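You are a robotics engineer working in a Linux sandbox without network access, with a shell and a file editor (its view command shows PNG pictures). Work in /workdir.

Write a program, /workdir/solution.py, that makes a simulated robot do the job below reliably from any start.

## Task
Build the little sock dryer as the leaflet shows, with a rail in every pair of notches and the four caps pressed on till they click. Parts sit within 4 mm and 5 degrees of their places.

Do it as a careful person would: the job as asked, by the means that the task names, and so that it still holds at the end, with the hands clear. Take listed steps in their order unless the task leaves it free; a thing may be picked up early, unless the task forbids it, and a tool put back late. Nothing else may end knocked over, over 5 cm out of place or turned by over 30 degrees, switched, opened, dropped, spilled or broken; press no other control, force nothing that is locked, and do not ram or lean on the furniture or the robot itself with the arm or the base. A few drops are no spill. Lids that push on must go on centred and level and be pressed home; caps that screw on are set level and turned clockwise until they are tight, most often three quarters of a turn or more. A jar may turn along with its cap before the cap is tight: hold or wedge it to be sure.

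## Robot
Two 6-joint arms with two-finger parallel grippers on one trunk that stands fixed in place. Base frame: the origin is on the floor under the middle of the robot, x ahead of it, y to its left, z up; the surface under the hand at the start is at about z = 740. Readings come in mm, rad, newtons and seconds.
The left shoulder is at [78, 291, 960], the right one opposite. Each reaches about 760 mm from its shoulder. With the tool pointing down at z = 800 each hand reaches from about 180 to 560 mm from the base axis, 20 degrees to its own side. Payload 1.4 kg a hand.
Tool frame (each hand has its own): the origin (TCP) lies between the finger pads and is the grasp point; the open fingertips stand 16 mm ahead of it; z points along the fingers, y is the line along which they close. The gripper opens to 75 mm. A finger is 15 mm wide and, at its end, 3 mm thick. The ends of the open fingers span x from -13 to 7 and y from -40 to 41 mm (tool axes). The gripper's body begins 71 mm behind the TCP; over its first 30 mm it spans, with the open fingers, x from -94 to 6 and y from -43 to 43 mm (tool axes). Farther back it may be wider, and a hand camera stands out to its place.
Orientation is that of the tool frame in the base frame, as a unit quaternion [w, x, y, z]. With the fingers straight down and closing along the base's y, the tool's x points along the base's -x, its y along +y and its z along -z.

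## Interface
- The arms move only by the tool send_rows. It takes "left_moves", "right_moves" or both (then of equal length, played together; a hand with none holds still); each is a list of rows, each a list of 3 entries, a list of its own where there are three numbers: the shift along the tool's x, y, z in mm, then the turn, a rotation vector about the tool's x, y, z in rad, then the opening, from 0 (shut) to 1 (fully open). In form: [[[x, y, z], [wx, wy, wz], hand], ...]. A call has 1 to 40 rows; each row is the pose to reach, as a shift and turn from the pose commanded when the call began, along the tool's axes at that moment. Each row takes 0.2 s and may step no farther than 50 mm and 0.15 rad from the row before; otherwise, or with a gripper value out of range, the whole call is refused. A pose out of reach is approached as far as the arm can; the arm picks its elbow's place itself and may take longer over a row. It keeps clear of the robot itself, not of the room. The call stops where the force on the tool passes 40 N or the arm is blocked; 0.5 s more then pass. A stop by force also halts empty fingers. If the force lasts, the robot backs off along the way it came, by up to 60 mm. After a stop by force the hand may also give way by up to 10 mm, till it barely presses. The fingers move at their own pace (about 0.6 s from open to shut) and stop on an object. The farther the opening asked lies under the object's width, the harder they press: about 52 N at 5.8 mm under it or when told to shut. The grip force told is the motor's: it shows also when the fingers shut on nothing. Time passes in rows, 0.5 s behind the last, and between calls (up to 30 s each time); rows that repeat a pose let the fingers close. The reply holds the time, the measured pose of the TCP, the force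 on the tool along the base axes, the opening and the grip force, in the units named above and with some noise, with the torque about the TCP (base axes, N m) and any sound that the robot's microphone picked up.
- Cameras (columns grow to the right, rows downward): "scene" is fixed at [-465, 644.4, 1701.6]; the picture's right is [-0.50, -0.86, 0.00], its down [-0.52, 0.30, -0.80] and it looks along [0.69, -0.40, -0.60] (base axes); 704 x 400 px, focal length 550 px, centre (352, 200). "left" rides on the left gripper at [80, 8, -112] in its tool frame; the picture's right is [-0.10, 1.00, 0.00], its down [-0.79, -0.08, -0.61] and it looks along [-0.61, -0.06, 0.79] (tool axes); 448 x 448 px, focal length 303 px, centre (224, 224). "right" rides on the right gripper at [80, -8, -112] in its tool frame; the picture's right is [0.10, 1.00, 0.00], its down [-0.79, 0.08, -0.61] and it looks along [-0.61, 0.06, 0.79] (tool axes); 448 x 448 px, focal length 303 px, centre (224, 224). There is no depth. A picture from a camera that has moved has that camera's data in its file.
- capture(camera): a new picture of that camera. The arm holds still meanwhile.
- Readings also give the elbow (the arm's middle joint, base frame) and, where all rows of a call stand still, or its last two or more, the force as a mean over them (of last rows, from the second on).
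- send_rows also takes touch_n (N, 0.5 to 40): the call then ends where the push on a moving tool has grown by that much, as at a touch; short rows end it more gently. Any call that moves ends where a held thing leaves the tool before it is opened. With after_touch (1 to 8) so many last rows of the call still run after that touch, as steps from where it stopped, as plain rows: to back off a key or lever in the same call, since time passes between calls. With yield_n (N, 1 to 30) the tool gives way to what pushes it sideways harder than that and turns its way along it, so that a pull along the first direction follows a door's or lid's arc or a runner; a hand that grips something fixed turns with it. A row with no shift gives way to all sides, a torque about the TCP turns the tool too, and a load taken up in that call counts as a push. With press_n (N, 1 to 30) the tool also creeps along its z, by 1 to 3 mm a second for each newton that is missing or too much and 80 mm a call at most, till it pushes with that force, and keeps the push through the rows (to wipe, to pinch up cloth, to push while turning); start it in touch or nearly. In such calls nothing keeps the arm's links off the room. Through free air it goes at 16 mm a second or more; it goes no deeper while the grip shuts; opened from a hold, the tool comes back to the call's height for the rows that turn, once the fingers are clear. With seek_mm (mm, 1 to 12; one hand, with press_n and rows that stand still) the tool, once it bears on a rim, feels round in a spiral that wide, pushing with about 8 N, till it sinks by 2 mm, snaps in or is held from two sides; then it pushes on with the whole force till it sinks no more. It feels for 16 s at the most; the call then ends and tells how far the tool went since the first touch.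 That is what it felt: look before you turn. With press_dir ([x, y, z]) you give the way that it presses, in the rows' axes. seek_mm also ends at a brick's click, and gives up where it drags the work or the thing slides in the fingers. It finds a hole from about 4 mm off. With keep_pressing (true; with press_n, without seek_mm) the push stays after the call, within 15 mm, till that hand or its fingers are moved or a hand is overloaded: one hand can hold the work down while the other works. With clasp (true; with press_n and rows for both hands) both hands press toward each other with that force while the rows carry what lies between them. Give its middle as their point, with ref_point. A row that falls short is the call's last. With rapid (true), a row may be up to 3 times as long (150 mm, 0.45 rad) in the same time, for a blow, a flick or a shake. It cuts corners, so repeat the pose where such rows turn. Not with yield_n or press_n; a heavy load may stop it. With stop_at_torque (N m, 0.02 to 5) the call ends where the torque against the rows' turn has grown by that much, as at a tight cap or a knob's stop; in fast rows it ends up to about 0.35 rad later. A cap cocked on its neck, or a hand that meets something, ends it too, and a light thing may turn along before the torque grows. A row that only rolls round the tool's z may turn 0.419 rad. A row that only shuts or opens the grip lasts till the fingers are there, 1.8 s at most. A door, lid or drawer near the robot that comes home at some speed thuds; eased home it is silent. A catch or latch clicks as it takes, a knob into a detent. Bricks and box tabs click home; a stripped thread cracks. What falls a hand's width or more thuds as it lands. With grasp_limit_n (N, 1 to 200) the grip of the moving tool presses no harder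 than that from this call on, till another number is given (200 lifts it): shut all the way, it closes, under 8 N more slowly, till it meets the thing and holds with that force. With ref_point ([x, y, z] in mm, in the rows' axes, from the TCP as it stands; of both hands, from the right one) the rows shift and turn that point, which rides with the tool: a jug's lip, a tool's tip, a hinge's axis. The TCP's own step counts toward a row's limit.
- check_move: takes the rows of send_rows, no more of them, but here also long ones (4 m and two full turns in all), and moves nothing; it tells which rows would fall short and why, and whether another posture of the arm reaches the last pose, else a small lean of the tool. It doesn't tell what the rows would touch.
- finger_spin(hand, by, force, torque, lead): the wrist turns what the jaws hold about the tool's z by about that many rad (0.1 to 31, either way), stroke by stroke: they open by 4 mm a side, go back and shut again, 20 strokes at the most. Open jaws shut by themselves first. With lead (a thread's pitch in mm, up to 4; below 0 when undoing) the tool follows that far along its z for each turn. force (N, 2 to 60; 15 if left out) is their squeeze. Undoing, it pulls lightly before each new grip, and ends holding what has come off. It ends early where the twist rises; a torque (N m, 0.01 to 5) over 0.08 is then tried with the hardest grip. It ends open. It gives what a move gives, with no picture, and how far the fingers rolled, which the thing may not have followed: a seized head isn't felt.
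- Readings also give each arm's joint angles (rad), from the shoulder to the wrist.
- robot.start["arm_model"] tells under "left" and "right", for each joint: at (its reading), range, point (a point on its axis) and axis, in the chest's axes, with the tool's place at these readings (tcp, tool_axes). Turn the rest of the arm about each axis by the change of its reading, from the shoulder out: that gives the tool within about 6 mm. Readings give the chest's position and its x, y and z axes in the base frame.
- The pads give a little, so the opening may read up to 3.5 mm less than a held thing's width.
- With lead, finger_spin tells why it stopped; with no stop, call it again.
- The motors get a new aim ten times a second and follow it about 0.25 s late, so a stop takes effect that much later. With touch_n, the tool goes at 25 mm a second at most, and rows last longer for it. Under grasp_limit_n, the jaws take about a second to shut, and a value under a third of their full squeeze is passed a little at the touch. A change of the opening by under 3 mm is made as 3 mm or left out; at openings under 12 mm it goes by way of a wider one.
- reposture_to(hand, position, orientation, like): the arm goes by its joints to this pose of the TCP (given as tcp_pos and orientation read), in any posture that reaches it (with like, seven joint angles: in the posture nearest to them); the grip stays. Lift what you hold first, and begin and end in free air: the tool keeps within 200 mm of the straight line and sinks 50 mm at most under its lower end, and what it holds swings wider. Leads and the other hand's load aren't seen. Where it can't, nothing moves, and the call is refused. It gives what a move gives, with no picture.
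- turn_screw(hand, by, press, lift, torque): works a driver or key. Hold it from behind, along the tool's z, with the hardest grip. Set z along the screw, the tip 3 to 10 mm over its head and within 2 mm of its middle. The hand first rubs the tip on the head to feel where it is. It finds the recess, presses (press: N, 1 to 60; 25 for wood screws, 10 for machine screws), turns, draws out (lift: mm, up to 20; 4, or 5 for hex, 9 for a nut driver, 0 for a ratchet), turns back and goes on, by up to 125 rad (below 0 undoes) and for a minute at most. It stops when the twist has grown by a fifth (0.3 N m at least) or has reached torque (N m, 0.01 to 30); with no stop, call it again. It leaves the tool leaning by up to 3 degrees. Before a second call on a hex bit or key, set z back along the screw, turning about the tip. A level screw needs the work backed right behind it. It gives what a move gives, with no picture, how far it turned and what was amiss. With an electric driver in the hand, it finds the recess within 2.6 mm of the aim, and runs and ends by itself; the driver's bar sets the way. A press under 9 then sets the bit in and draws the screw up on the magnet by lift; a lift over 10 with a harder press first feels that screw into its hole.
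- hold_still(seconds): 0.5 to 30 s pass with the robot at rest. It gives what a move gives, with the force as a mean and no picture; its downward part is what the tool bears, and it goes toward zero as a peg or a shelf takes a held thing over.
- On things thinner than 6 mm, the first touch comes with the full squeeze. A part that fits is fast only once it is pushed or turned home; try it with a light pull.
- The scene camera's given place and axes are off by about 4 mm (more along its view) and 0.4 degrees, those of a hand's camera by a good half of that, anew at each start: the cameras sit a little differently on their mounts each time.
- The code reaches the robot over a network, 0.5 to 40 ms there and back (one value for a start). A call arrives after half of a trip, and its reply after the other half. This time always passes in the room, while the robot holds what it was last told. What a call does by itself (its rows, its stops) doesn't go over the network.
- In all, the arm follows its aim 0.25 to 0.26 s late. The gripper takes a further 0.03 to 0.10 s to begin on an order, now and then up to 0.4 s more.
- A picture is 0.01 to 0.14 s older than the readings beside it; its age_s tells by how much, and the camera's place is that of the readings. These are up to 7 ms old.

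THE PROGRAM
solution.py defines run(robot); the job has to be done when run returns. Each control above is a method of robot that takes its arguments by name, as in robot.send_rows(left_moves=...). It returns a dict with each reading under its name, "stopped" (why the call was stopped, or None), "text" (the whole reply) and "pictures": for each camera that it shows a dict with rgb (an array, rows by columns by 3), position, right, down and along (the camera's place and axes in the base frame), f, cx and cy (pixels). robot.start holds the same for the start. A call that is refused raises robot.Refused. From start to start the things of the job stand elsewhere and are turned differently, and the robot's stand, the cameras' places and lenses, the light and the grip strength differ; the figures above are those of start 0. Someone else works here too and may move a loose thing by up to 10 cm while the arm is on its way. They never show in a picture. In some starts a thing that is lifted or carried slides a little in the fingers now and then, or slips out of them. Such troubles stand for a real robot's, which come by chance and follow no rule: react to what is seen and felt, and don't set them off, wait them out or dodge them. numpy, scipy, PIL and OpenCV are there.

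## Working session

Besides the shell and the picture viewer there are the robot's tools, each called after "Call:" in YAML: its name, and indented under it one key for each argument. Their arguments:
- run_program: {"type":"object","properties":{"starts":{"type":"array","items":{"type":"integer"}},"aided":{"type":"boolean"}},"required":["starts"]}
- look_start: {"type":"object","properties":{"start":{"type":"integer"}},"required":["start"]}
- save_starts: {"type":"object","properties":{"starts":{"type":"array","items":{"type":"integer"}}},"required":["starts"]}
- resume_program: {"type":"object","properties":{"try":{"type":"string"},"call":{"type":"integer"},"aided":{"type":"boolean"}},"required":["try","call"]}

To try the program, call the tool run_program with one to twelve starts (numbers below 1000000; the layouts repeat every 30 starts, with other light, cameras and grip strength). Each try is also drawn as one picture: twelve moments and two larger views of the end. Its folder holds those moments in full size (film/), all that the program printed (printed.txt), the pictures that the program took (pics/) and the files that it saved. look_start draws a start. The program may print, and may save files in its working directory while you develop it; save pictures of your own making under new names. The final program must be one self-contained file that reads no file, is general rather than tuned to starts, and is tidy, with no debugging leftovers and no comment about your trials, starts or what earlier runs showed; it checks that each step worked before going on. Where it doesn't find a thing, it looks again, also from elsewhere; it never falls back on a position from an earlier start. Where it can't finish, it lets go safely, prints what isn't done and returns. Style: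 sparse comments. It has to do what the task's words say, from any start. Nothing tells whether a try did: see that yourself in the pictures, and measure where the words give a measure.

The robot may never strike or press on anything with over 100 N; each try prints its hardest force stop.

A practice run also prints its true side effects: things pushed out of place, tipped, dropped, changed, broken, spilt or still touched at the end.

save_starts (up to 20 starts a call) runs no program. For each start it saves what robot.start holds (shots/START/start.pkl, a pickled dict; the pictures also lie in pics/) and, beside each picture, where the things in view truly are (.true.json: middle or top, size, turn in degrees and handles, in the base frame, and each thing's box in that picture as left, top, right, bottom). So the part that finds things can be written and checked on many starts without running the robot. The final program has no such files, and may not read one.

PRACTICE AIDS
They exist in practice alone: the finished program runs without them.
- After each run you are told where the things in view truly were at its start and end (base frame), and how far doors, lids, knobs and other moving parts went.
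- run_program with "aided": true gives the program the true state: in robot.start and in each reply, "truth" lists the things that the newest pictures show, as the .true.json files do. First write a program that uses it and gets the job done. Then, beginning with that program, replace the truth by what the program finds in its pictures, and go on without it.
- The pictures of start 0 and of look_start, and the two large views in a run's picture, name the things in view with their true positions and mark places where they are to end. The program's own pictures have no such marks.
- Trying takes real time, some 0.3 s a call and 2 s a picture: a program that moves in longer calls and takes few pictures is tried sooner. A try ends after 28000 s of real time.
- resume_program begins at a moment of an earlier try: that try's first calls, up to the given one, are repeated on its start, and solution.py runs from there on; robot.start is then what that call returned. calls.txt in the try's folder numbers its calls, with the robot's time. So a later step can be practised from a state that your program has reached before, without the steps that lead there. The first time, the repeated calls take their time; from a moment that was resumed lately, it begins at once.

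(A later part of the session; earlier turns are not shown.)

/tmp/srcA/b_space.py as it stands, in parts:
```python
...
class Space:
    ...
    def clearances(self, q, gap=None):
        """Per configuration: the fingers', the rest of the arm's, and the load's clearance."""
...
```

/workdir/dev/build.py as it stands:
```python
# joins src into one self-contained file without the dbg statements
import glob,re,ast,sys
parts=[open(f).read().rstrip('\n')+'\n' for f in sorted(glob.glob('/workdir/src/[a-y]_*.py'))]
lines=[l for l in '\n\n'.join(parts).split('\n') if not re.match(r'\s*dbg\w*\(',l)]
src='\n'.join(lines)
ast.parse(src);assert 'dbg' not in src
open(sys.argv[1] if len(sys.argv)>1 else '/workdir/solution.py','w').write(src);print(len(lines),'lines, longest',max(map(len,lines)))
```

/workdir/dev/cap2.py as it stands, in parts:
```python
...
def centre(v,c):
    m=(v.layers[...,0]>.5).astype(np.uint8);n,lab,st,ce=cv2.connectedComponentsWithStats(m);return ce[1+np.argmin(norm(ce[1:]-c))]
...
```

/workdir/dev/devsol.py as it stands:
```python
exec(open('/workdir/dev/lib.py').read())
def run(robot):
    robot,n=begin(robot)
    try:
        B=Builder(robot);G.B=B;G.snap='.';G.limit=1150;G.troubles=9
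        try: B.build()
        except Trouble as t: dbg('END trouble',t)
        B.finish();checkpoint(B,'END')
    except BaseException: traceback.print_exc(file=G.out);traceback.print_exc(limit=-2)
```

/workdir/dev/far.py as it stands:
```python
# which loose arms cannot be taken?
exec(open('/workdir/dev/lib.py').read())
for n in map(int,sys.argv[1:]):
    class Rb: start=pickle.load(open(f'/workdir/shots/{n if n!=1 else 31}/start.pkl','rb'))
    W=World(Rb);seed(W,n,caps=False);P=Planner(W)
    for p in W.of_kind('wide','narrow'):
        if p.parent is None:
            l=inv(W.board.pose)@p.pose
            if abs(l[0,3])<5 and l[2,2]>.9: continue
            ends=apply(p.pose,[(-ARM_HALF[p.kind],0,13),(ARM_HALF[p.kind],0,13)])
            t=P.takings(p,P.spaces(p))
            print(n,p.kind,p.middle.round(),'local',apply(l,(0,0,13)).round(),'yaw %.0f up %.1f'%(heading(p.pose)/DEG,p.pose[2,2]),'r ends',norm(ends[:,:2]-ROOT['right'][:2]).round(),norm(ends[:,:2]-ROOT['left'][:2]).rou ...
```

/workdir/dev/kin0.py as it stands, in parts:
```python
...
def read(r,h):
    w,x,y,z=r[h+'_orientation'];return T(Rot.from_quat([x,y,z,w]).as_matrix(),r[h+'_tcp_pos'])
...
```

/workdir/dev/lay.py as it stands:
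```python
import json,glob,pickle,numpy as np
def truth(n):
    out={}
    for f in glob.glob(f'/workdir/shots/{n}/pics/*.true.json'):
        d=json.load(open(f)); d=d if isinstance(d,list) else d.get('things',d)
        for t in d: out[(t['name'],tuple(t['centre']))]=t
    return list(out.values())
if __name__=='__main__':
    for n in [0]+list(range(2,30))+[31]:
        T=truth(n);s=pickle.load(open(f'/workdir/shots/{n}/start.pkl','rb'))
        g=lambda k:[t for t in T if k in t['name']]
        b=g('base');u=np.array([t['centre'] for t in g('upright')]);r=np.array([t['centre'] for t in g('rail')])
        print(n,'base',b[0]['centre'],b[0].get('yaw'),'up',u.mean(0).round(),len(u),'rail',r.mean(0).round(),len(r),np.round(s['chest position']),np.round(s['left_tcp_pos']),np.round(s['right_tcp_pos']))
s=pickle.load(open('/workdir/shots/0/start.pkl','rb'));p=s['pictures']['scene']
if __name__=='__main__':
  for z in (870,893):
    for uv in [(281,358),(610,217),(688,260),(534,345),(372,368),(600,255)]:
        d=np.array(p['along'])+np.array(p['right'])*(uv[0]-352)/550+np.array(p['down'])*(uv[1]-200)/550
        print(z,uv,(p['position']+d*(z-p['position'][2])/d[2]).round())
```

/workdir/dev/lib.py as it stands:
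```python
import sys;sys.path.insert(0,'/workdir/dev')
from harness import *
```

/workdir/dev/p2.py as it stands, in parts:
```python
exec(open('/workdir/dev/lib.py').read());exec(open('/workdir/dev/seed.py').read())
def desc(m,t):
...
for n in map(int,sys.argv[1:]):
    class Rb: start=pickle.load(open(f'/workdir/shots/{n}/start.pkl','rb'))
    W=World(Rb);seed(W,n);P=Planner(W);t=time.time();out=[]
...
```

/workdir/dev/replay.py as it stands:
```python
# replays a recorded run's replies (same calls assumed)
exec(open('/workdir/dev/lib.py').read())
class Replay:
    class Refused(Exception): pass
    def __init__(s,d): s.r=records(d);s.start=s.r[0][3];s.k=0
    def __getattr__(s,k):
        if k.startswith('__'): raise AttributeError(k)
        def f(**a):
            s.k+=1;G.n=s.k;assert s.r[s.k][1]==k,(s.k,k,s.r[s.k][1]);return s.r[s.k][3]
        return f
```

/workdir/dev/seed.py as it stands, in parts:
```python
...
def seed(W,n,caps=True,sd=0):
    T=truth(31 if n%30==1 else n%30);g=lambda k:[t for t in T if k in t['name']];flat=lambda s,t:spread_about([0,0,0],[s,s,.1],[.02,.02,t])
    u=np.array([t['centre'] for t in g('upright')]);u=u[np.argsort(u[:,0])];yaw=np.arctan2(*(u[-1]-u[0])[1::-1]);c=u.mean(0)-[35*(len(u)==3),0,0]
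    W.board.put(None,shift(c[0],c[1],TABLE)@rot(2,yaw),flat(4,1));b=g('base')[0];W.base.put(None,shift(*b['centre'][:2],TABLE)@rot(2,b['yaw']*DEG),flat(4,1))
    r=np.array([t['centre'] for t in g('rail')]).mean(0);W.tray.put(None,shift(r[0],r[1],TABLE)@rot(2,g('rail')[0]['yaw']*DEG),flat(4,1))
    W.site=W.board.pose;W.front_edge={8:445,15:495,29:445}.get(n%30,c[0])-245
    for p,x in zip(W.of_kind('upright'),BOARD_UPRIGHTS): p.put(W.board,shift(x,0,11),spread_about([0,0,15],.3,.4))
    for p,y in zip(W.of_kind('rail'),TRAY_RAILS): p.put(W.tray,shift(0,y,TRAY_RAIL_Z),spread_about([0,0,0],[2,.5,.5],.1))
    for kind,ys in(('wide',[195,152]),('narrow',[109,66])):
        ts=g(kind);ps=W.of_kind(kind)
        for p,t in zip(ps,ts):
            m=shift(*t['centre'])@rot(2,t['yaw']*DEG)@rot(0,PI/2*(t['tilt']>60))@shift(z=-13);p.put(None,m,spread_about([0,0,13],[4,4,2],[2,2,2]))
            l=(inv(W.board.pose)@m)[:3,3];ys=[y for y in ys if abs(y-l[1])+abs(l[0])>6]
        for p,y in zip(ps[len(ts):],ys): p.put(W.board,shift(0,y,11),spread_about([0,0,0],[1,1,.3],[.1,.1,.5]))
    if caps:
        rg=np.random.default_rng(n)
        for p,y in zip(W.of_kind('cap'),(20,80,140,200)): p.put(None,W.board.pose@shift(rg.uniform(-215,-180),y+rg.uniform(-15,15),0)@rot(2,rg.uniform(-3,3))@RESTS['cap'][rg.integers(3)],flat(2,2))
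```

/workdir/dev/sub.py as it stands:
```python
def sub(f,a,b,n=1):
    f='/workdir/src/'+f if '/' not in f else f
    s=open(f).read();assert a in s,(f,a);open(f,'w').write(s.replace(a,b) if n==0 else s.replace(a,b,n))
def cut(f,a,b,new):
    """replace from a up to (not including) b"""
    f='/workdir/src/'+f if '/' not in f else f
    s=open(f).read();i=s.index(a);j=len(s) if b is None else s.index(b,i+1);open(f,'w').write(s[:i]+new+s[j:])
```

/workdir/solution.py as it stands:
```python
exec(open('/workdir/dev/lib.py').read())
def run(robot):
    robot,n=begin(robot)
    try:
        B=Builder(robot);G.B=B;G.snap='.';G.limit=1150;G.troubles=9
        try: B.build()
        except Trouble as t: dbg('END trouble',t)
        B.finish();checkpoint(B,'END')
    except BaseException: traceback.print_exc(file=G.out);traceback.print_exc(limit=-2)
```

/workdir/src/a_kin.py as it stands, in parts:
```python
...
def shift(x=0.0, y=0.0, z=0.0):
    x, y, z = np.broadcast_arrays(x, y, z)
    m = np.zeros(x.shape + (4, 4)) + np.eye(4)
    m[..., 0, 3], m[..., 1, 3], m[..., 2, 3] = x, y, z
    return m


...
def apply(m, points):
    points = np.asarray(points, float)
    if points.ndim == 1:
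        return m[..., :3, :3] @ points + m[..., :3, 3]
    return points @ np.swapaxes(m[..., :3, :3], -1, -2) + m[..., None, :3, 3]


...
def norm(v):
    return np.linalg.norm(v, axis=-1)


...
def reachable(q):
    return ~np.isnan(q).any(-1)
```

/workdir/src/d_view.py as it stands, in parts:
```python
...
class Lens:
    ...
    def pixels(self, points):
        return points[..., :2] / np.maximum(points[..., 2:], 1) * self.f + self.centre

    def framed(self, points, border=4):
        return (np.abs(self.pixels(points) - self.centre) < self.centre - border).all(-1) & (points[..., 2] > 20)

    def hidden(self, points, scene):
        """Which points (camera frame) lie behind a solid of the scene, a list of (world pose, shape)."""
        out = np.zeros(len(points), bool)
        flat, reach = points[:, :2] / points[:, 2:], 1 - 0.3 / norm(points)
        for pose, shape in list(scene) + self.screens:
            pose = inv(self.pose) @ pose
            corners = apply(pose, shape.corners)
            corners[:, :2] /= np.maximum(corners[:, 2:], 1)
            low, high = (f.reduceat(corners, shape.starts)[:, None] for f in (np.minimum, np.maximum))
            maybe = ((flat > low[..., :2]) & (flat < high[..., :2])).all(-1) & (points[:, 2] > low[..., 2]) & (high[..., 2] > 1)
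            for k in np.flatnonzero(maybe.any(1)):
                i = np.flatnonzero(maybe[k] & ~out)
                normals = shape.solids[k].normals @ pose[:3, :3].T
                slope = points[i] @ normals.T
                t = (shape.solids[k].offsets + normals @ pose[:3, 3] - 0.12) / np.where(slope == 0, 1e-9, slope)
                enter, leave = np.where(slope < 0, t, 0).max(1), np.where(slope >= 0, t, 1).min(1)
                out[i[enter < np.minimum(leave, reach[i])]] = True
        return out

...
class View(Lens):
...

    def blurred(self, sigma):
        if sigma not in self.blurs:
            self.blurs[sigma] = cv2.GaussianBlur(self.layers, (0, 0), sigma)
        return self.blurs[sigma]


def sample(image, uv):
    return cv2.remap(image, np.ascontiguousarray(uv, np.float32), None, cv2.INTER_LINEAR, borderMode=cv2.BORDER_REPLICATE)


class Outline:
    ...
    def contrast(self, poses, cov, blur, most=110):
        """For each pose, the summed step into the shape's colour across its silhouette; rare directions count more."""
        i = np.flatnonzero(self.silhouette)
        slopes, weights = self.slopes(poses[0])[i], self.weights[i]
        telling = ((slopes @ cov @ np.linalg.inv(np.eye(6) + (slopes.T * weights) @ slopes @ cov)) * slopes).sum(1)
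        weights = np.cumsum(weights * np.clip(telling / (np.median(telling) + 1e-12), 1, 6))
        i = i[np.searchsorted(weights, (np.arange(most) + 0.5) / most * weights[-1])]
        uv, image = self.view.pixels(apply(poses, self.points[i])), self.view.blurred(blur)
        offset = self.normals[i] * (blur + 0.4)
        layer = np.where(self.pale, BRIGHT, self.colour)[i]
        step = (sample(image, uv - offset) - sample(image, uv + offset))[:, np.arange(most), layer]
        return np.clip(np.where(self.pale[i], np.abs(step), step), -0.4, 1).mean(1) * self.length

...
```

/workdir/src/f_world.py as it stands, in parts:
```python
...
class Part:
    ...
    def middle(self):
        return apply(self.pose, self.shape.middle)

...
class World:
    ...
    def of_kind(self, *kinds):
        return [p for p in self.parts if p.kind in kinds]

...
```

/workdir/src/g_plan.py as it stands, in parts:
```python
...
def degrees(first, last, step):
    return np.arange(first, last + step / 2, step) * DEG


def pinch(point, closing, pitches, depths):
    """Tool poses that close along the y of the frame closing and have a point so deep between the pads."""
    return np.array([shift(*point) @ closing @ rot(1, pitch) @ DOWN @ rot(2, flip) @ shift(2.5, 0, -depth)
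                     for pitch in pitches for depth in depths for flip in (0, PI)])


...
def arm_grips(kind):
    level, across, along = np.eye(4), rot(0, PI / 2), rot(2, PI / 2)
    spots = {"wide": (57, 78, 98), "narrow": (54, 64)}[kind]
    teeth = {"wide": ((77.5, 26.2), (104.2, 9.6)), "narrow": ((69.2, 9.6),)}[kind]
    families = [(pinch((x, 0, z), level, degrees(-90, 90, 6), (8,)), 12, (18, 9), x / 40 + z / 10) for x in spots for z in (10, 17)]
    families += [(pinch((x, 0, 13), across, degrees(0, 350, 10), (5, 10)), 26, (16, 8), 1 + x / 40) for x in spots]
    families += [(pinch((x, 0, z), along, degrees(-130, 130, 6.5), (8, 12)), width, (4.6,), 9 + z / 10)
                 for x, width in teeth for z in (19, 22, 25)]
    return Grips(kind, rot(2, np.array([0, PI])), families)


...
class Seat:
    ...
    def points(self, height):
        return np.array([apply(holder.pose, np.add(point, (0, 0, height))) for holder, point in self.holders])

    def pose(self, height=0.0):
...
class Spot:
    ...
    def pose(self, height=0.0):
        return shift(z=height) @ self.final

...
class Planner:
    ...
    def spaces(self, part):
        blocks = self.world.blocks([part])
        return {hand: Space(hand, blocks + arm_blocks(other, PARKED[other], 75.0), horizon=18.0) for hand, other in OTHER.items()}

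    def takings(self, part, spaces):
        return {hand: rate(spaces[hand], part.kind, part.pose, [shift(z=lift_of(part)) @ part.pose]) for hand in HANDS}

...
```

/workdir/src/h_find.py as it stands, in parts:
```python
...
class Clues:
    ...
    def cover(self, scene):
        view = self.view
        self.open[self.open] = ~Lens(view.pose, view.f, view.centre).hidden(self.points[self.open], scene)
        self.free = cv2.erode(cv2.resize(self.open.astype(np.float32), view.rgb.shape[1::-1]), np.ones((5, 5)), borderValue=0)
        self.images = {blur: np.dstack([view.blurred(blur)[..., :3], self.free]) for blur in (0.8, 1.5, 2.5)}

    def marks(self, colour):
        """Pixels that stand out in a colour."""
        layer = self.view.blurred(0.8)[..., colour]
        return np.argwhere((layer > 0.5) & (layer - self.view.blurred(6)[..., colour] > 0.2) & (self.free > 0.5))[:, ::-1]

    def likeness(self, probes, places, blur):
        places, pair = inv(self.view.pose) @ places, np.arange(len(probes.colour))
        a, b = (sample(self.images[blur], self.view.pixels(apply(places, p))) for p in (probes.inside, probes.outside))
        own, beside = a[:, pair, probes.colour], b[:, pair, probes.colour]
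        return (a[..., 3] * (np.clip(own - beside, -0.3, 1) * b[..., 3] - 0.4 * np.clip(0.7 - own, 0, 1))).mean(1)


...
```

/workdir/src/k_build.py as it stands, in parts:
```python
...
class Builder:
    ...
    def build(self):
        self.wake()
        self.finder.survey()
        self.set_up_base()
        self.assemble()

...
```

```bash
cd /workdir && cat > /tmp/g1.py <<'EOF'
exec(open('/workdir/dev/lib.py').read())
from lay import truth
for n in (8,17,25,28,16):
    print(n,[t for t in truth(n) if 'arm' in t['name'] and t['tilt']>30])
for kind in ('narrow','wide'):
    g=GRIPS[kind];i=np.flatnonzero(g.width<11)
    pit=np.round(np.degrees(np.arctan2(-g.tools[i,1,2],-g.tools[i,2,2])))
    print(kind,len(g.tools),dict(zip(*np.unique(pit,return_counts=True))))
EOF
python3 /tmp/g1.py | sed 's/np.float64//g; s/np.int64//g' | cut -c1-700; ls runs/012_start17/pics | head -20; cat dev/s1.py
```

```text
8 [{'name': 'wide dryer arm', 'centre': [632.0, -341.0, 752.0], 'size': [218.0, 24.0, 26.0], 'yaw': -92.0, 'tilt': 90, 'foot_top_z': [740.0, 764.0], 'box': [0, 297, 42, 316]}]
17 [{'name': 'narrow dryer arm', 'centre': [629.0, -55.0, 752.0], 'size': [148.0, 24.0, 26.0], 'yaw': 88.0, 'tilt': 90, 'foot_top_z': [740.0, 764.0], 'box': [45, 264, 74, 282]}]
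25 [{'name': 'narrow dryer arm', 'centre': [630.0, -355.0, 752.0], 'size': [148.0, 24.0, 26.0], 'yaw': -83.0, 'tilt': 90, 'foot_top_z': [740.0, 764.0], 'box': [0, 278, 31, 298]}]
28 [{'name': 'wide dryer arm', 'centre': [583.0, -259.0, 752.0], 'size': [218.0, 24.0, 26.0], 'yaw': -98.0, 'tilt': 90, 'foot_top_z': [740.0, 764.0], 'box': [0, 255, 62, 273]}]
16 [{'name': 'wide dryer arm', 'centre': [453.0, -128.0, 753.0], 'size': [218.0, 24.0, 26.0], 'yaw': -1.0, 'tilt': 85, 'foot_top_z': [740.0, 766.0]}]
narrow 924 {(-110.0): (1), (-104.0): (2), (-98.0): (2), (-91.0): (3), (-85.0): (4), (-78.0): (5), (-72.0): (5), (-65.0): (6), (-59.0): (6), (-52.0): (7), (-46.0): (8), (-39.0): (8), (-33.0): (8), (-26.0): (8), (-20.0): (7), (-13.0): (7), (-7.0): (8), (-0.0): (10), (6.0): (8), (13.0): (7), (19.0): (7), (26.0): (8), (32.0): (8), (39.0): (8), (45.0): (8), (52.0): (7), (58.0): (6), (65.0): (6), (72.0): (5), (78.0): (5), (84.0): (4), (91.0): (3), (97.0): (2), (104.0): (2), (110.0): (1)}
wide 1450 {(-110.0): (1), (-104.0): (2), (-98.0): (2), (-91.0): (3), (-85.0): (4), (-78.0): (5), (-72.0): (5), (-65.0): (6), (-59.0): (6), (-52.0): (7), (-46.0): (8), (-39.0): (8), (-33.0): (8), (-26.0): (8), (-20.0): (7), (-13.0): (7), (-7.0): (8), (-0.0): (10), (6.0): (8), (13.0): (7), (19.0): (7), (26.0): (8), (32.0): (8), (39.0): (8), (45.0): (8), (52.0): (7), (58.0): (6), (65.0): (6), (72.0): (5), (78.0): (5), (84.0): (4), (91.0): (3), (97.0): (2), (104.0): (2), (110.0): (1)}
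000_left.json
000_left.png
000_right.json
000_right.png
000_scene.json
000_scene.png
010_left.json
010_left.png
013_left.json
013_left.png
015_left.json
015_left.png
017_left.json
017_left.png
021_right.json
021_right.png
024_right.json
024_right.png
026_right.json
026_right.png
exec(open('/workdir/dev/replay.py').read())
core.dbg_view=lambda *a:0
V=os.environ.get('V')
if not V: core.dbg=lambda *a:0
for n in sys.argv[1:]:
    robot=Replay('/workdir/runs/012_start'+n);W=World(robot);H=Hands(W);F=Finder(H)
    for a in W.arms.values(): W.calibrate_mount(a,View(robot.start['pictures'][a.hand]))
    views=[]
    for k,c,args,r in robot.r[1:]:
        for a in W.arms.values():
            if a.hand+'_moves' in args or args.get('hand')==a.hand: q=a.joints(r);a.command=q+np.sign(q-a.q)*FRICTION_LAG;a.note(r)
        if c=='capture': robot.k=k-1;views.append(W.picture(W.arms[args['camera']]))
    F.tour=lambda s:[] if s else views
    t=time.time()
    try: F.survey()
    except Trouble as e: print(e)
    print(n,'%.0fs'%(time.time()-t),'edge',W.front_edge,'board',W.board.pose[:2,3],' | '.join('%s %s y%.0f %s'%(name(W,p),p.middle.round(),heading(p.pose)/DEG,p.pose[2,:3]) for p in W.parts if p.known and p.parent is None and p is not W.board),'UNKNOWN',[name(W,p) for p in W.parts if not p.known])
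    show([overlay(v,W,1) for v in views],4,'/workdir/v/s%s.png'%n)
```

```bash
cd /workdir && python3 dev/s1.py 17 25 8 | cut -c1-600; python3 - <<'EOF'
import cv2,glob,numpy as np
ims=[]
for n in (17,25,8):
    f=sorted(glob.glob(f'/workdir/runs/012_start{n}/pics/0[2-3]*_right.png'))
    ims.append(np.hstack([cv2.imread(x)[40:300] for x in (f[0],f[3])]))
cv2.imwrite('/workdir/v/m.png',cv2.resize(np.vstack(ims),None,fx=1.5,fy=1.5,interpolation=cv2.INTER_CUBIC))
EOF
```

```text
17 39s edge 218.0 board [ 453.5 -219. ] ba0 [483. 198. 761.] y92 [-0. -0.  1.] | tr0 [434. 553. 747.] y-9 [-0.  0.  1.] | na1 [631. -56. 753.] y-92 [0. 1. 0.] | ca0 [ 294. -129.  759.] y-64 [ 0. -0. -1.] | ca1 [265. -39. 752.] y12 [0.2 0.  1. ] | ca2 [ 274. -178.  751.] y-57 [0.1 0.  1. ] | ca3 [263. -78. 750.] y-63 [ 0.1 -0.   1. ] UNKNOWN []
25 44s edge 218.0 board [ 446.7 -371.1] ba0 [487.  56. 761.] y104 [ 0. -0.  1.] | tr0 [487. 400. 747.] y171 [-0. -0.  1.] | na1 [ 632. -357.  751.] y99 [ 0.  1. -0.] | ca0 [ 275. -370.  750.] y80 [-0.2  0.1 -1. ] | ca1 [ 221. -268.  751.] y-147 [ 0.2  0.1 -1. ] | ca2 [ 346. -275.  760.] y-55 [ 0. -0. -1.] | ca3 [ 282. -136.  749.] y95 [-0.1  0.   1. ] UNKNOWN []
8 49s edge 213.0 board [ 445.5 -369.8] ba0 [485.  62. 761.] y102 [0. 0. 1.] | tr0 [438. 441. 747.] y-177 [-0. -0.  1.] | wi0 [ 625. -344.  754.] y-91 [-0.  -0.2  1. ] | ca0 [ 335. -333.  760.] y-29 [ 0.1  0.  -1. ] | ca1 [ 331. -256.  761.] y-88 [0. 0. 1.] | ca2 [ 254. -217.  748.] y123 [-0.1  0.  -1. ] | ca3 [261. -99. 748.] y-19 [-1.   0.   0.1] UNKNOWN []
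```

View /workdir/v/m.png

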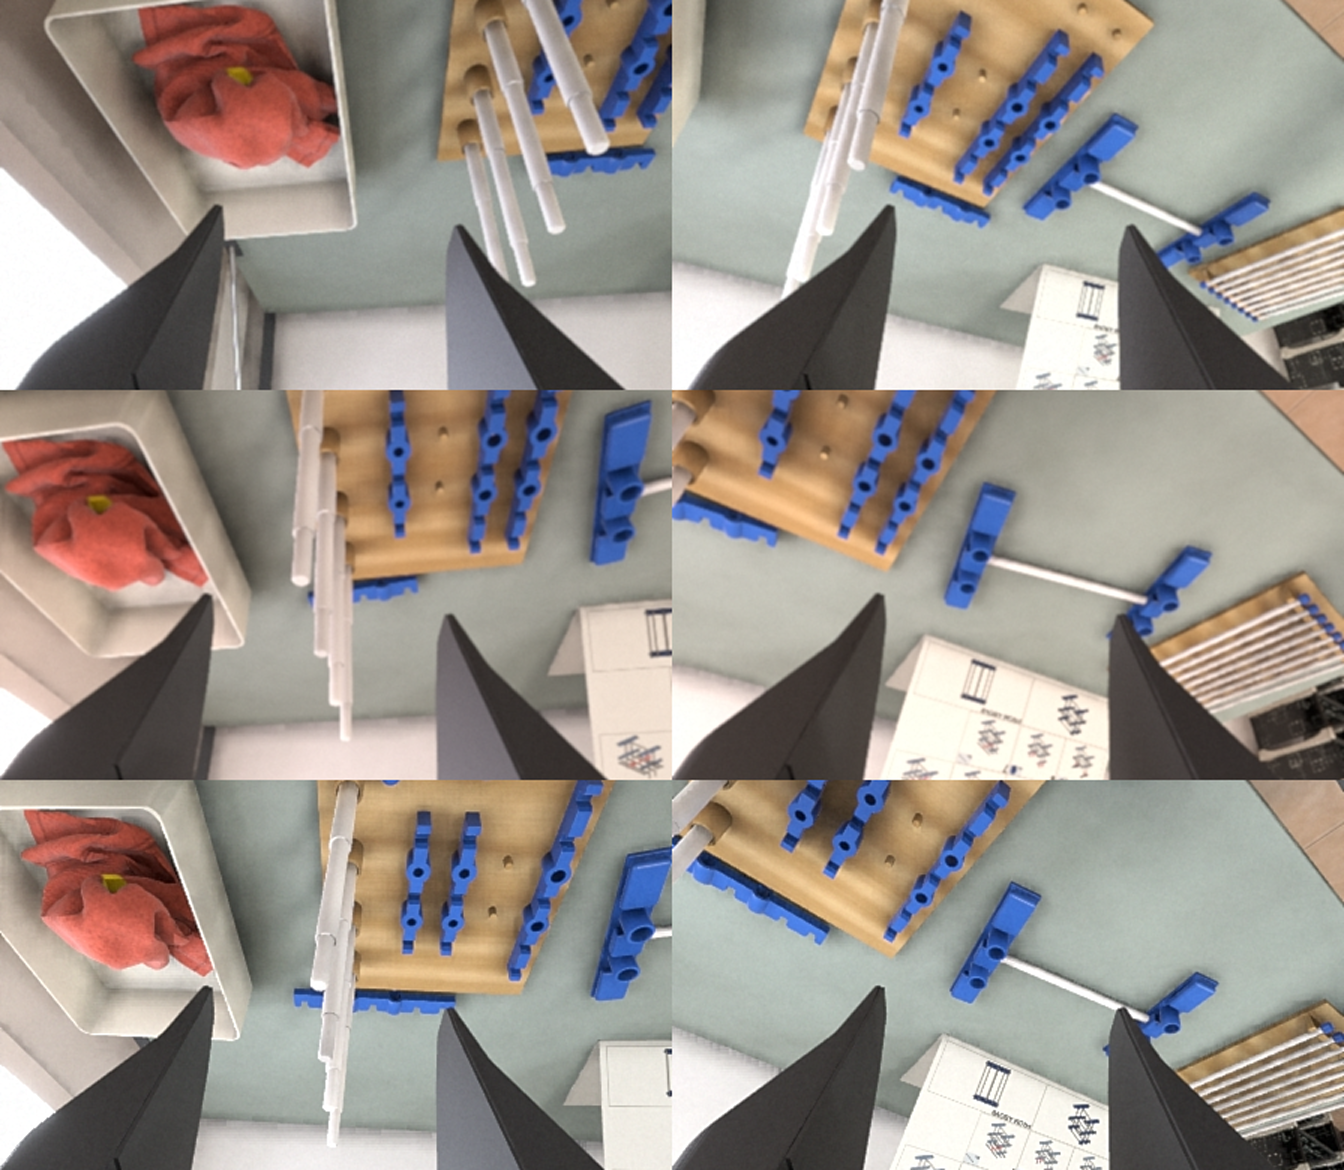

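```bash
cd /workdir && cat > /tmp/e4.py <<'EOF'
exec(open('/workdir/dev/sub.py').read())
sub('g_plan.py','''    families += [(pinch((x, 0, z), along, degrees(-130, 130, 6.5), (8, 12)), width, (4.6,), 9 + z / 10)
                 for x, width in teeth for z in (19, 22, 25)]
''','''    families += [(pinch((x, 0, z), along, degrees(-104, 104, 6.5), (8, 12)), width, (4.6,), 9 + z / 10)
                 for x, width in teeth for z in (19, 22, 25)]
    # from behind a lying arm, a finger just clears the floor of the notch
    families += [(pinch((x, 0, NOTCH_FLOOR + (11 + 5.9 * np.sin(lean)) / np.cos(lean)), along, (PI / 2 + lean, -PI / 2 - lean), (7, 9)),
                  width, (4.6,), 9 + 12 * lean) for x, width in teeth for lean in degrees(14, 38, 4)]
''')
sub('/workdir/dev/seed.py',"m=shift(*t['centre'])@rot(2,t['yaw']*DEG)@","m=shift(*t['centre'])@rot(2,t['yaw']*DEG+PI*(t['tilt']>87 and t['yaw']<0))@")
EOF
python3 /tmp/e4.py; python3 dev/far.py 8 17 25 28 | cut -c1-190;  (python3 dev/p2.py 8 17 > /tmp/pa.txt 2>&1 & python3 dev/p2.py 25 28 > /tmp/pb.txt 2>&1; wait); cat /tmp/pa.txt /tmp/pb.txt | sed -E 's/ r[LR][0-9]+\([^)]*\)//g; s/ u[LR][0-9]\([^)]*\)//g' | cut -c1-520
```

```text
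8 wide [ 632. -341.  752.] local [184.  31.  12.] yaw 88 up 0.0 r ends [588. 580.] [941. 784.] {'left': (0, inf), 'right': (4, 0.6)}
17 narrow [629. -55. 752.] local [184. 165.  12.] yaw 88 up 0.0 r ends [592. 655.] [711. 637.] {'left': (0, inf), 'right': (0, inf)}
25 narrow [ 630. -355.  752.] local [185.  15.  12.] yaw 97 up 0.0 r ends [593. 561.] [931. 808.] {'left': (0, inf), 'right': (4, 0.6)}
28 wide [ 583. -259.  752.] local [188.  11.  12.] yaw 82 up 0.0 r ends [512. 558.] [838. 702.] {'left': (0, inf), 'right': (6, 0.5)}
8 21s bL~2(w12,0>0) base [382.  58.] -43 | wR6(w12,42>42) wR~44(w26,30>30) wL17(w10,18>72) nR4(w12,30>30) nR4(w12,30>30) cL3(w17,20>20) cR11(w17,20>70) cR~35(w17,50>24) cR9(w17,30>80) cL~23(w17,40>30) cL10(w17,30>80)
17 22s bL~17(w12,0>0) bL~15(w12,0>0) base [412. 169.] -27 | wR6(w12,42>42) wL12(w10,39>39) nR4(w12,36>36) nR~33(w10,30>30) nR5(w26,10>90) cL3(w17,10>10) cR16(w17,20>70) cR~22(w17,20>0) cR12(w17,20>90) cR~26(w17,30>40) cR14(w17,20>90)
25 24s bL~3(w12,0>0) base [404.  51.] 133 | wR7(w12,42>42) wR8(w12,24>24) nR4(w12,30>30) nR~248(w10,30>30) nL~31(w10,1>1) nR5(w26,30>90) cL10(w17,40>40) cR18(w17,15>90) cL~22(w17,50>20) cL8(w17,40>70) cR~24(w17,20>20) cR8(w17,30>60)
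28 20s bL~9(w12,0>0) bL~7(w12,0>0) base [386. 123.] -30 | wL12(w10,26>26) wR7(w26,30>90) nL12(w10,26>26) nL12(w10,39>39) cL7(w17,30>30) cR~24(w17,30>40) cR11(w17,20>90) cR26(w17,15>90) FAIL-cap
```

```bash
cd /workdir && cat > /tmp/g2.py <<'EOF'
exec(open('/workdir/dev/lib.py').read())
for n in (17,8,25,28,2,10):
    class Rb: start=pickle.load(open(f'/workdir/shots/{n}/start.pkl','rb'))
    W=World(Rb);seed(W,n,caps=False);P=Planner(W)
    p=max(W.of_kind('wide','narrow'),key=lambda p:p.middle[0]);pose=p.pose
    for o in W.of_kind('upright','wide'):
        if o is not p and (p.kind=='narrow' or o.kind=='upright'): o.known=False
    out=[]
    for dx,dz in ((0,0),(0,-1.5),(0,1.5),(5,0),(10,0),(20,0),(30,0),(-5,0)):
        p.put(None,shift(dx,0,dz)@pose,0);c=P.takings(p,P.spaces(p))['right'].min(0);g=GRIPS[p.kind];i=np.flatnonzero(np.isfinite(c))
        out.append('%d,%g:%d'%(dx,dz,len(i)))
        if dx==dz==0: print(n,[(round(float(np.degrees(np.arctan2(abs(g.tools[k,1,2]),-g.tools[k,2,2])))),int(g.width[k]),round(float(c[k]),1)) for k in i])
    print('  ',*out)
EOF
python3 /tmp/g2.py
```

```text
17 [(120, 9, 2.5)]
   0,0:1 0,-1.5:1 0,1.5:1 5,0:0 10,0:0 20,0:0 30,0:0 -5,0:1
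8 [(116, 26, 1.8), (116, 26, 2.7), (120, 26, 0.6), (120, 26, 0.9), (116, 9, 2.3), (120, 9, 0.8)]
   0,0:6 0,-1.5:6 0,1.5:6 5,0:5 10,0:3 20,0:2 30,0:0 -5,0:6
25 [(112, 9, 2.8), (112, 9, 2.1), (116, 9, 0.6), (120, 9, 0.6), (120, 9, 3.7)]
   0,0:5 0,-1.5:4 0,1.5:5 5,0:5 10,0:2 20,0:2 30,0:1 -5,0:5
28 [(90, 26, 5.5), (90, 26, 5.5), (90, 26, 3.6), (90, 26, 3.6), (90, 26, 3.0), (90, 26, 3.0), (90, 26, 1.9), (90, 26, 1.9), (90, 26, 2.1), (90, 26, 2.1), (90, 26, 1.0), (90, 26, 1.0), (90, 26, 3.3), (90, 26, 3.3), (90, 26, 1.7), (90, 26, 1.7), (90, 26, 0.8), (90, 26, 0.8), (90, 26, 3.5), (90, 26, 3.5), (90, 26, 4.3), (90, 26, 4.1), (90, 26, 5.0), (90, 26, 5.0), (90, 26, 3.0), (90, 26, 3.0), (90, 26, 3.6), (90, 26, 3.6), (90, 26, 2.5), (90, 26, 2.5), (90, 26, 2.4), (90, 26, 2.4), (90, 26, 1.3), (90, 26, 1.3), (90, 26, 0.8), (90, 26, 0.8), (90, 26, 2.5), (90, 26, 2.5), (90, 26, 2.2), (90, 26, 2.2), (90, 26, 4.5), (90, 26, 4.5), (90, 26, 3.6), (90, 26, 3.6), (90, 26, 5.0), (90, 26, 5.0), (90, 26, 2.8), (90, 26, 2.8), (90, 26, 5.0), (90, 26, 5.0), (90, 26, 3.8), (90, 26, 3.8), (90, 26, 2.8), (90, 26, 2.8), (90, 26, 1.7), (90, 26, 1.7), (90, 26, 1.0), (90, 26, 1.0), (90, 26, 3.1), (90, 26, 3.1), (90, 26, 1.9), (90, 26, 1.9), (90, 26, 3.4), (90, 26, 3.4), (90, 26, 2.4), (90, 26, 2.4), (108, 26, 3.4), (108, 26, 2.7), (112, 26, 1.4), (112, 26, 0.7), (116, 26, 0.5), (116, 26, 5.6), (120, 26, 0.6), (120, 26, 5.1), (112, 9, 2.6), (112, 9, 1.9), (116, 9, 0.6), (120, 9, 0.6)]
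   0,0:78 0,-1.5:50 0,1.5:82 5,0:62 10,0:38 20,0:12 30,0:5 -5,0:93
2 [(46, 9, 0.3), (39, 9, 0.3), (45, 9, 0.4), (59, 9, 2.4), (59, 9, 1.9), (52, 9, 0.1), (52, 9, 0.1), (46, 9, 0.5), (46, 9, 0.3), (39, 9, 0.4), (39, 9, 0.3), (45, 9, 0.5), (45, 9, 0.0), (52, 9, 4.3), (52, 9, 4.4)]
   0,0:15 0,-1.5:15 0,1.5:15 5,0:15 10,0:15 20,0:9 30,0:7 -5,0:15
10 [(46, 9, 5.7), (39, 9, 0.5), (39, 9, 0.9), (45, 9, 0.4), (46, 9, 3.6), (46, 9, 4.1), (39, 9, 0.7), (39, 9, 0.5), (39, 9, 1.1), (39, 9, 0.9), (45, 9, 0.4), (45, 9, 0.0), (52, 9, 4.2), (52, 9, 4.4)]
   0,0:14 0,-1.5:13 0,1.5:14 5,0:13 10,0:10 20,0:3 30,0:3 -5,0:11
```

```bash
cd /workdir && sed -i 's/(PI \/ 2 + lean, -PI \/ 2 - lean), (7, 9))/(PI \/ 2 + lean, -PI \/ 2 - lean), (7, 9, 11))/' src/g_plan.py && cat >> /tmp/g2.py <<'EOF'
    if n==17:
        p.put(None,pose,0);sp=P.spaces(p)['right']
        for k in np.flatnonzero((g.width<11)&(g.tools[:,2,2]>.45)):
            for tw in g.twins:
                T=pose@tw@g.tools[k];q=ik('right',T,.06)
                if T[2,2]<0 and T[1,3]<-55 and T[0,0]<0: print(round(np.degrees(np.arccos(-T[2,2]))),T[:3,3],q,sp.clearances(q,g.opening[k]) if reachable(q) else '')
        break
EOF
python3 /tmp/g2.py
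```

```text
17 [(120, 9, 2.5), (120, 9, 1.9), (124, 9, 0.8), (128, 9, 2.4)]
   0,0:4 0,-1.5:4 0,1.5:4 5,0:3 10,0:2 20,0:2 30,0:1 -5,0:4
30 [ 636.2 -124.5  758.5] [ 0.3  1.3 -0.9 -0.9 -0.2 -0.3] [[ 2.4 18.  18. ]]
30 [ 635.2 -124.5  760.3] [ 0.3  1.3 -0.9 -0.9 -0.2 -0.3] [[ 4.2 18.  18. ]]
34 [ 635.8 -124.5  759.7] [ 0.3  1.2 -0.7 -1.1 -0.2 -0.3] [[ 3.9 15.8 18. ]]
38 [ 636.6 -124.5  759.1] [ 0.3  1.1 -0.5 -1.2 -0.2 -0.3] [[ 3.6  6.3 18. ]]
```

```bash
cd /workdir && cp -r src runs/016_src && cp dev/devsol.py solution.py
```

```text
(no output)
```

Call:
run_program:
  starts: [7,9,10,12,3,8,17,25,28,5,13,16]

```text
start 7: the simulator could not run this start; take another

start 9: the simulator could not run this start; take another

start 10: the simulator could not run this start; take another

start 12: the simulator could not run this start; take another

start 3: the simulator could not run this start; take another

start 8: the simulator could not run this start; take another

start 17: the simulator could not run this start; take another

start 25: the simulator could not run this start; take another

start 28: the simulator could not run this start; take another

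start 5: the program did not end by itself; ended at 41 s after 24 calls; force stops 0; side effects: none; picture: runs/016_start5/film.png
truly, at the start (base frame, mm): dryer base middle [598.0, 38.0, 760.0], turned 2.0 degrees; drying rail middle [493.0, 446.0, 771.0], turned 14.0 degrees; drying rail middle [500.0, 417.0, 771.0], turned 14.0 degrees; drying rail middle [507.0, 387.0, 771.0], turned 14.0 degrees; drying rail middle [514.0, 358.0, 771.0], turned 14.0 degrees; drying rail middle [521.0, 329.0, 771.0], turned 14.0 degrees; drying rail middle [528.0, 300.0, 771.0], turned 14.0 degrees; drying rail middle [535.0, 271.0, 771.0], turned 14.0 degrees; drying rail middle [542.0, 242.0, 771.0], turned 14.0 degrees; dryer upright middle [440.0, -370.0, 876.0], turned -90.0 degrees; dryer upright middle [510.0, -370.0, 876.0], turned -90.0 degrees; dryer upright middle [580.0, -370.0, 876.0], turned -90.0 degrees; dryer upright middle [650.0, -370.0, 876.0], turned -90.0 degrees; wide dryer arm middle [697.0, -137.0, 762.0], turned 21.0 degrees; wide dryer arm middle [545.0, -218.0, 764.0], turned 0.0 degrees; narrow dryer arm middle [545.0, -261.0, 764.0], turned 0.0 degrees
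truly, at the end (base frame, mm): dryer base middle [598.0, 38.0, 760.0], turned 2.0 degrees; drying rail middle [493.0, 446.0, 771.0], turned 14.0 degrees; drying rail middle [500.0, 417.0, 771.0], turned 14.0 degrees; drying rail middle [507.0, 387.0, 771.0], turned 14.0 degrees; drying rail middle [514.0, 358.0, 771.0], turned 14.0 degrees; drying rail middle [521.0, 329.0, 771.0], turned 14.0 degrees; drying rail middle [528.0, 300.0, 771.0], turned 14.0 degrees; drying rail middle [535.0, 271.0, 771.0], turned 14.0 degrees; drying rail middle [542.0, 242.0, 771.0], turned 14.0 degrees; dryer upright middle [440.0, -370.0, 876.0], turned -90.0 degrees; dryer upright middle [510.0, -370.0, 876.0], turned -90.0 degrees; dryer upright middle [580.0, -370.0, 876.0], turned -90.0 degrees; dryer upright middle [650.0, -370.0, 876.0], turned -90.0 degrees; wide dryer arm middle [697.0, -137.0, 762.0], turned 21.0 degrees; wide dryer arm middle [545.0, -218.0, 764.0], turned 0.0 degrees; narrow dryer arm middle [545.0, -261.0, 764.0], turned 0.0 degrees

start 13: the simulator could not run this start; take another

start 16: the simulator could not run this start; take another
```

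```bash
cd /workdir; ls -d runs/016*; ls runs/016_start5 | head -30; tail -5 runs/016_start5/printed.txt; tail -8 runs/016_start5/log.txt | cut -c1-200; tail -3 runs/016_start5/calls.txt | cut -c1-200; free -m; ps aux --sort=-rss | head -5 | cut -c1-150; du -sh /tmp /dev/shm
```

```text
runs/016_src
runs/016_start10
runs/016_start12
runs/016_start13
runs/016_start16
runs/016_start17
runs/016_start25
runs/016_start28
runs/016_start3
runs/016_start5
runs/016_start7
runs/016_start8
runs/016_start9
calls.txt
film
film.png
log.txt
o0024.jpg
pics
printed.txt
rec.pkl
s0008.pkl
s0010.pkl
s0012.pkl
s0014.pkl
s0017.pkl
s0019.pkl
s0021.pkl
s0023.pkl
solution.py
[24] anchor [71.2 41.7 78.2 83.5 33.7 47.4 74.2 81.8]
[24] see l ba0:0.95/700
[24] see r ba0:0.94/699
[24] see l ba0:0.95/637
[24] see r ba0:0.94/632
[24] see l ba0:0.97/640
[24] see r ba0:0.97/398
[24] see l ba0:0.95/422
22 36.4 s send_rows
23 36.4 s capture
24 40.8 s send_rows
               total        used        free      shared  buff/cache   available
Mem:            3984         369        2950          13         888        3614
Swap:              0           0           0
USER       PID %CPU %MEM    VSZ   RSS TTY      STAT START   TIME COMMAND
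root         1  0.3  0.3  63728 12676 ?        S<Ll 11:13   1:37 /process_api --firecracker-init --addr 0.0.0.0:2024 --max-ws-buffer-size 32768 --bloc
agent    26044  0.0  0.1   7112  4224 ?        R    19:08   0:00 ps aux --sort=-rss
agent      441  0.0  0.0   6224  3548 ?        Ss   11:13   0:01 bash /dev/fd/3
135M	/tmp
0	/dev/shmdu: cannot read directory '/tmp/bash_tool_f4b87f05-7e08-4018-a3ea-22b734f260eb': Permission denied
```

```bash
cd /workdir && for d in runs/016_start*; do echo $d $(ls $d | wc -l) $(tail -1 $d/log.txt 2>/dev/null | cut -c1-90) $(stat -c %y $d/log.txt 2>/dev/null | cut -c12-19); done; stat -c '%y %n' runs/016_start5/{solution.py,s0008.pkl,s0023.pkl,o0024.jpg,film.png}; cat runs/016_start7/printed.txt | tail -3
```

```text
runs/016_start10 14 [24] edge [0. 0. 0. 0. 0. 0. 0. 0. 0. 0. 0. 0. 0. 0. 0. 0.3 0.8 1. 1. 1. 18:55:43
runs/016_start12 14 [24] guess cap 0.92/218 [ 379. -214.1 759.9] [ 0.1 -0. -1. ] yaw -26 19:06:50
runs/016_start13 14 [24] edge [0. 0. 0. 0. 0. 0. 0. 1. 1. 1. 1. 0.9 0.9 1. 1. 1. 1. 1. 1. 1. 18:55:42
runs/016_start16 14 [24] edge [0. 0. 0. 0. 0. 0. 0. 1. 1. 1. 1. 0.9 0.9 1. 1. 1. 1. 1. 1. 1. 18:55:50
runs/016_start17 14 [24] guess cap 0.68/132 [ 273. -179.6 749.7] [ 0. -0. -1.] yaw -75 19:06:58
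runs/016_start25 14 [24] see r ba0:0.86/460 18:55:33
runs/016_start28 14 [24] edge [0. 0. 0. 0. 0.9 0.9 1. 1. 0.9 0.9 1. 1. 1. 1. 1. 1. 1. 1. 1. 1. 18:55:50
runs/016_start3 14 [24] guess narrow 0.72/732 [ 575.5 -135. 754.5] [-0. -0. -1.] yaw 93 19:06:51
runs/016_start5 17 [24] see l ba0:0.95/422 18:55:47
runs/016_start7 14 [24] guess cap 0.81/152 [ 265.3 -212.8 746.9] [ 0.1 -0.1 -1. ] yaw -57 19:06:49
runs/016_start8 14 [24] guess cap 0.98/214 [ 331.5 -256.1 759.6] [ 0. -0. -1.] yaw -91 19:06:51
runs/016_start9 14 [24] guess wide 0.75/638 [ 605.1 -214.6 761.4] [ 0. -0. -1.] yaw 81 19:06:40
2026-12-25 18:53:52.892465646 +0000 runs/016_start5/solution.py
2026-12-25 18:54:26.283500789 +0000 runs/016_start5/s0008.pkl
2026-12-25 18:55:08.615500789 +0000 runs/016_start5/s0023.pkl
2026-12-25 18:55:47.298593249 +0000 runs/016_start5/o0024.jpg
1970-01-01 00:00:00.000000000 +0000 runs/016_start5/film.png
```

```bash
cd /workdir && dmesg 2>/dev/null | grep -i -E "oom|killed" | tail -3; /usr/bin/time -v true 2>/dev/null; cat > /tmp/m1.py <<'EOF'
import resource,sys
sys.argv=['x','17']
exec(open('/workdir/dev/lib.py').read())
print('after import',resource.getrusage(0).ru_maxrss/1e3,time.process_time())
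exec(open('/workdir/dev/s1.py').read())
print('peak',resource.getrusage(0).ru_maxrss/1e3)
EOF
python3 /tmp/m1.py | cut -c1-100
```

```text
after import 99.748 3.850938849
17 51s edge 218.0 board [ 453.5 -219. ] ba0 [483. 198. 761.] y92 [-0. -0.  1.] | tr0 [434. 553. 747.
peak 487.964
```

```bash
cd /workdir && cat > /tmp/e5.py <<'EOF'
exec(open('/workdir/dev/sub.py').read())
cut('d_view.py','    def blurred(self','def sample','''    def blurred(self, sigma, uv):
        """The colour layers at some pixels."""
        step = 1 if sigma < 1 else 2
        if sigma not in self.blurs:
            self.blurs[sigma] = cv2.GaussianBlur(self.layers, (0, 0), sigma)[::step, ::step].copy()
        return sample(self.blurs[sigma], uv / step)


''')
sub('d_view.py','''        uv, image = self.view.pixels(apply(poses, self.points[i])), self.view.blurred(blur)
        offset = self.normals[i] * (blur + 0.4)
''','''        uv, offset = self.view.pixels(apply(poses, self.points[i])), self.normals[i] * (blur + 0.4)
''')
sub('d_view.py','(sample(image, uv - offset) - sample(image, uv + offset))','(self.view.blurred(blur, uv - offset) - self.view.blurred(blur, uv + offset))')
sub('h_find.py','''        self.images = {blur: np.dstack([view.blurred(blur)[..., :3], self.free]) for blur in (0.8, 1.5, 2.5)}
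''','')
sub('h_find.py','''        layer = self.view.blurred(0.8)[..., colour]
        return np.argwhere((layer > 0.5) & (layer - self.view.blurred(6)[..., colour] > 0.2) & (self.free > 0.5))[:, ::-1]
''','''        layer, around = (cv2.GaussianBlur(self.view.layers[..., colour], (0, 0), sigma) for sigma in (0.8, 6))
        return np.argwhere((layer > 0.5) & (layer - around > 0.2) & (self.free > 0.5))[:, ::-1]
''')
sub('h_find.py','''        a, b = (sample(self.images[blur], self.view.pixels(apply(places, p))) for p in (probes.inside, probes.outside))
        own, beside = a[:, pair, probes.colour], b[:, pair, probes.colour]
        return (a[..., 3] * (np.clip(own - beside, -0.3, 1) * b[..., 3] - 0.4 * np.clip(0.7 - own, 0, 1))).mean(1)
''','''        a, b = (self.view.pixels(apply(places, p)) for p in (probes.inside, probes.outside))
        own, beside = (self.view.blurred(blur, uv)[:, pair, probes.colour] for uv in (a, b))
        return (sample(self.free, a) * (np.clip(own - beside, -0.3, 1) * sample(self.free, b) - 0.4 * np.clip(0.7 - own, 0, 1))).mean(1)
''')
EOF
python3 /tmp/e5.py; grep -n "blurred" src/*.py | cut -c1-150; python3 /tmp/m1.py | cut -c1-400; python3 -m cProfile -o /tmp/prof dev/s1.py 17 >/dev/null; python3 -c "
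import pstats;pstats.Stats('/tmp/prof').sort_stats('tottime').print_stats(8)" | tail -14 | cut -c1-150
```

```text
src/d_view.py:82:    def blurred(self, sigma, uv):
src/d_view.py:131:        step = (self.view.blurred(blur, uv - offset) - self.view.blurred(blur, uv + offset))[:, np.arange(most), layer]
src/h_find.py:57:        own, beside = (self.view.blurred(blur, uv)[:, pair, probes.colour] for uv in (a, b))
after import 99.66 2.932381648
17 49s edge 218.0 board [ 453.7 -218.9] ba0 [483. 199. 761.] y92 [-0. -0.  1.] | tr0 [434. 553. 747.] y171 [ 0. -0.  1.] | na1 [632. -56. 753.] y-92 [0. 1. 0.] | ca0 [ 294. -129.  759.] y116 [-0.  0. -1.] | ca1 [265. -39. 751.] y10 [0.2 0.1 1. ] | ca2 [ 274. -178.  749.] y-83 [ 0. -0. -1.] | ca3 [263. -78. 750.] y163 [-0.1 -0.   1. ] UNKNOWN []
peak 338.536
   Ordered by: internal time
   List reduced from 2532 to 8 due to restriction <8>

   ncalls  tottime  percall  cumtime  percall filename:lineno(function)
      912    7.774    0.009   14.582    0.016 /workdir/src/d_view.py:27(hidden)
    34267    7.742    0.000    7.944    0.000 /workdir/src/a_kin.py:44(apply)
     6682    7.360    0.001    7.360    0.001 /workdir/src/d_view.py:21(pixels)
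     8839    6.613    0.001    6.613    0.001 {remap}
   115626    5.691    0.000    5.691    0.000 {method 'reduce' of 'numpy.ufunc' objects}
     1451    1.343    0.001    2.787    0.002 /workdir/src/d_view.py:134(search)
  502/242    1.308    0.003    1.537    0.006 /workdir/src/b_space.py:81(distance)
      351    1.276    0.004    1.276    0.004 {GaussianBlur}
```

```bash
cd /workdir && cat > /tmp/e6.py <<'EOF'
exec(open('/workdir/dev/sub.py').read())
sub('d_view.py','''    def framed(self''','''    def project(self, poses, points):
        """Pixels of the same points at many poses."""
        x, y, z = np.swapaxes(poses[:, :3], 0, 1).astype(np.float32) @ np.c_[points, np.ones(len(points))].T.astype(np.float32)
        scale = float(self.f) / np.maximum(z, 1)
        return cv2.merge([x * scale + float(self.centre[0]), y * scale + float(self.centre[1])])

    def framed(self''')
sub('d_view.py','self.view.pixels(apply(poses, self.points[i])), self.normals[i] * (blur + 0.4)','self.view.project(poses, self.points[i]), np.float32(self.normals[i] * (blur + 0.4))')
sub('h_find.py','self.view.pixels(apply(places, p)) for p in','self.view.project(places, p) for p in')
sub('d_view.py','''                slope = points[i] @ normals.T
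                t = (shape.solids[k].offsets + normals @ pose[:3, 3] - 0.12) / np.where(slope == 0, 1e-9, slope)
                enter, leave = np.where(slope < 0, t, 0).max(1), np.where(slope >= 0, t, 1).min(1)
''','''                slope = normals @ points[i].T + 1e-9
                t = (shape.solids[k].offsets + normals @ pose[:3, 3] - 0.12)[:, None] / slope
                enter, leave = np.where(slope < 0, t, 0).max(0), np.where(slope >= 0, t, 1).min(0)
''')
sub('d_view.py','''            low, high = (f.reduceat(corners, shape.starts)[:, None] for f in (np.minimum, np.maximum))
            maybe = ((flat > low[..., :2]) & (flat < high[..., :2])).all(-1) & (points[:, 2] > low[..., 2]) & (high[..., 2] > 1)
''','''            low, high = (f.reduceat(corners, shape.starts).T[..., None] for f in (np.minimum, np.maximum))
            maybe = (u > low[0]) & (u < high[0]) & (v > low[1]) & (v < high[1]) & (points[:, 2] > low[2]) & (high[2] > 1)
''')
sub('d_view.py','''        flat, reach = points[:, :2] / points[:, 2:], 1 - 0.3 / norm(points)
''','''        u, v, reach = points[:, 0] / points[:, 2], points[:, 1] / points[:, 2], 1 - 0.3 / norm(points)
''')
EOF
python3 /tmp/e6.py; python3 -m cProfile -o /tmp/prof dev/s1.py 17 | cut -c1-400; python3 -c "
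import pstats;pstats.Stats('/tmp/prof').sort_stats('tottime').print_stats(8)" | tail -12 | cut -c1-150;  python3 /tmp/m1.py | cut -c1-60
```

```text
17 36s edge 218.0 board [ 453.7 -218.9] ba0 [483. 199. 761.] y92 [-0. -0.  1.] | tr0 [434. 553. 747.] y171 [ 0. -0.  1.] | na1 [632. -56. 753.] y-92 [0. 1. 0.] | ca0 [ 294. -129.  759.] y116 [-0.  0. -1.] | ca1 [265. -39. 751.] y10 [0.2 0.1 1. ] | ca2 [ 274. -178.  749.] y-83 [ 0. -0. -1.] | ca3 [263. -78. 750.] y163 [-0.1 -0.   1. ] UNKNOWN []

   ncalls  tottime  percall  cumtime  percall filename:lineno(function)
     8839    6.733    0.001    6.733    0.001 {remap}
      912    4.038    0.004    6.643    0.007 /workdir/src/d_view.py:33(hidden)
     2235    1.824    0.001    2.626    0.001 /workdir/src/d_view.py:24(project)
    32032    1.684    0.000    1.849    0.000 /workdir/src/a_kin.py:44(apply)
    96710    1.627    0.000    1.627    0.000 {method 'reduce' of 'numpy.ufunc' objects}
     1451    1.293    0.001    2.664    0.002 /workdir/src/d_view.py:140(search)
      351    1.275    0.004    1.275    0.004 {GaussianBlur}
     1008    0.970    0.001   10.714    0.011 /workdir/src/h_find.py:54(likeness)


after import 99.832 3.0073446
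17 28s edge 218.0 board [ 453.7 -218.9] ba0 [483. 199. 761.]
peak 306.788
```

```bash
cd /workdir && mv runs/016_src runs/017_src && cp src/*.py runs/017_src/ && rm -rf runs/016_start*
```

```text
(no output)
```

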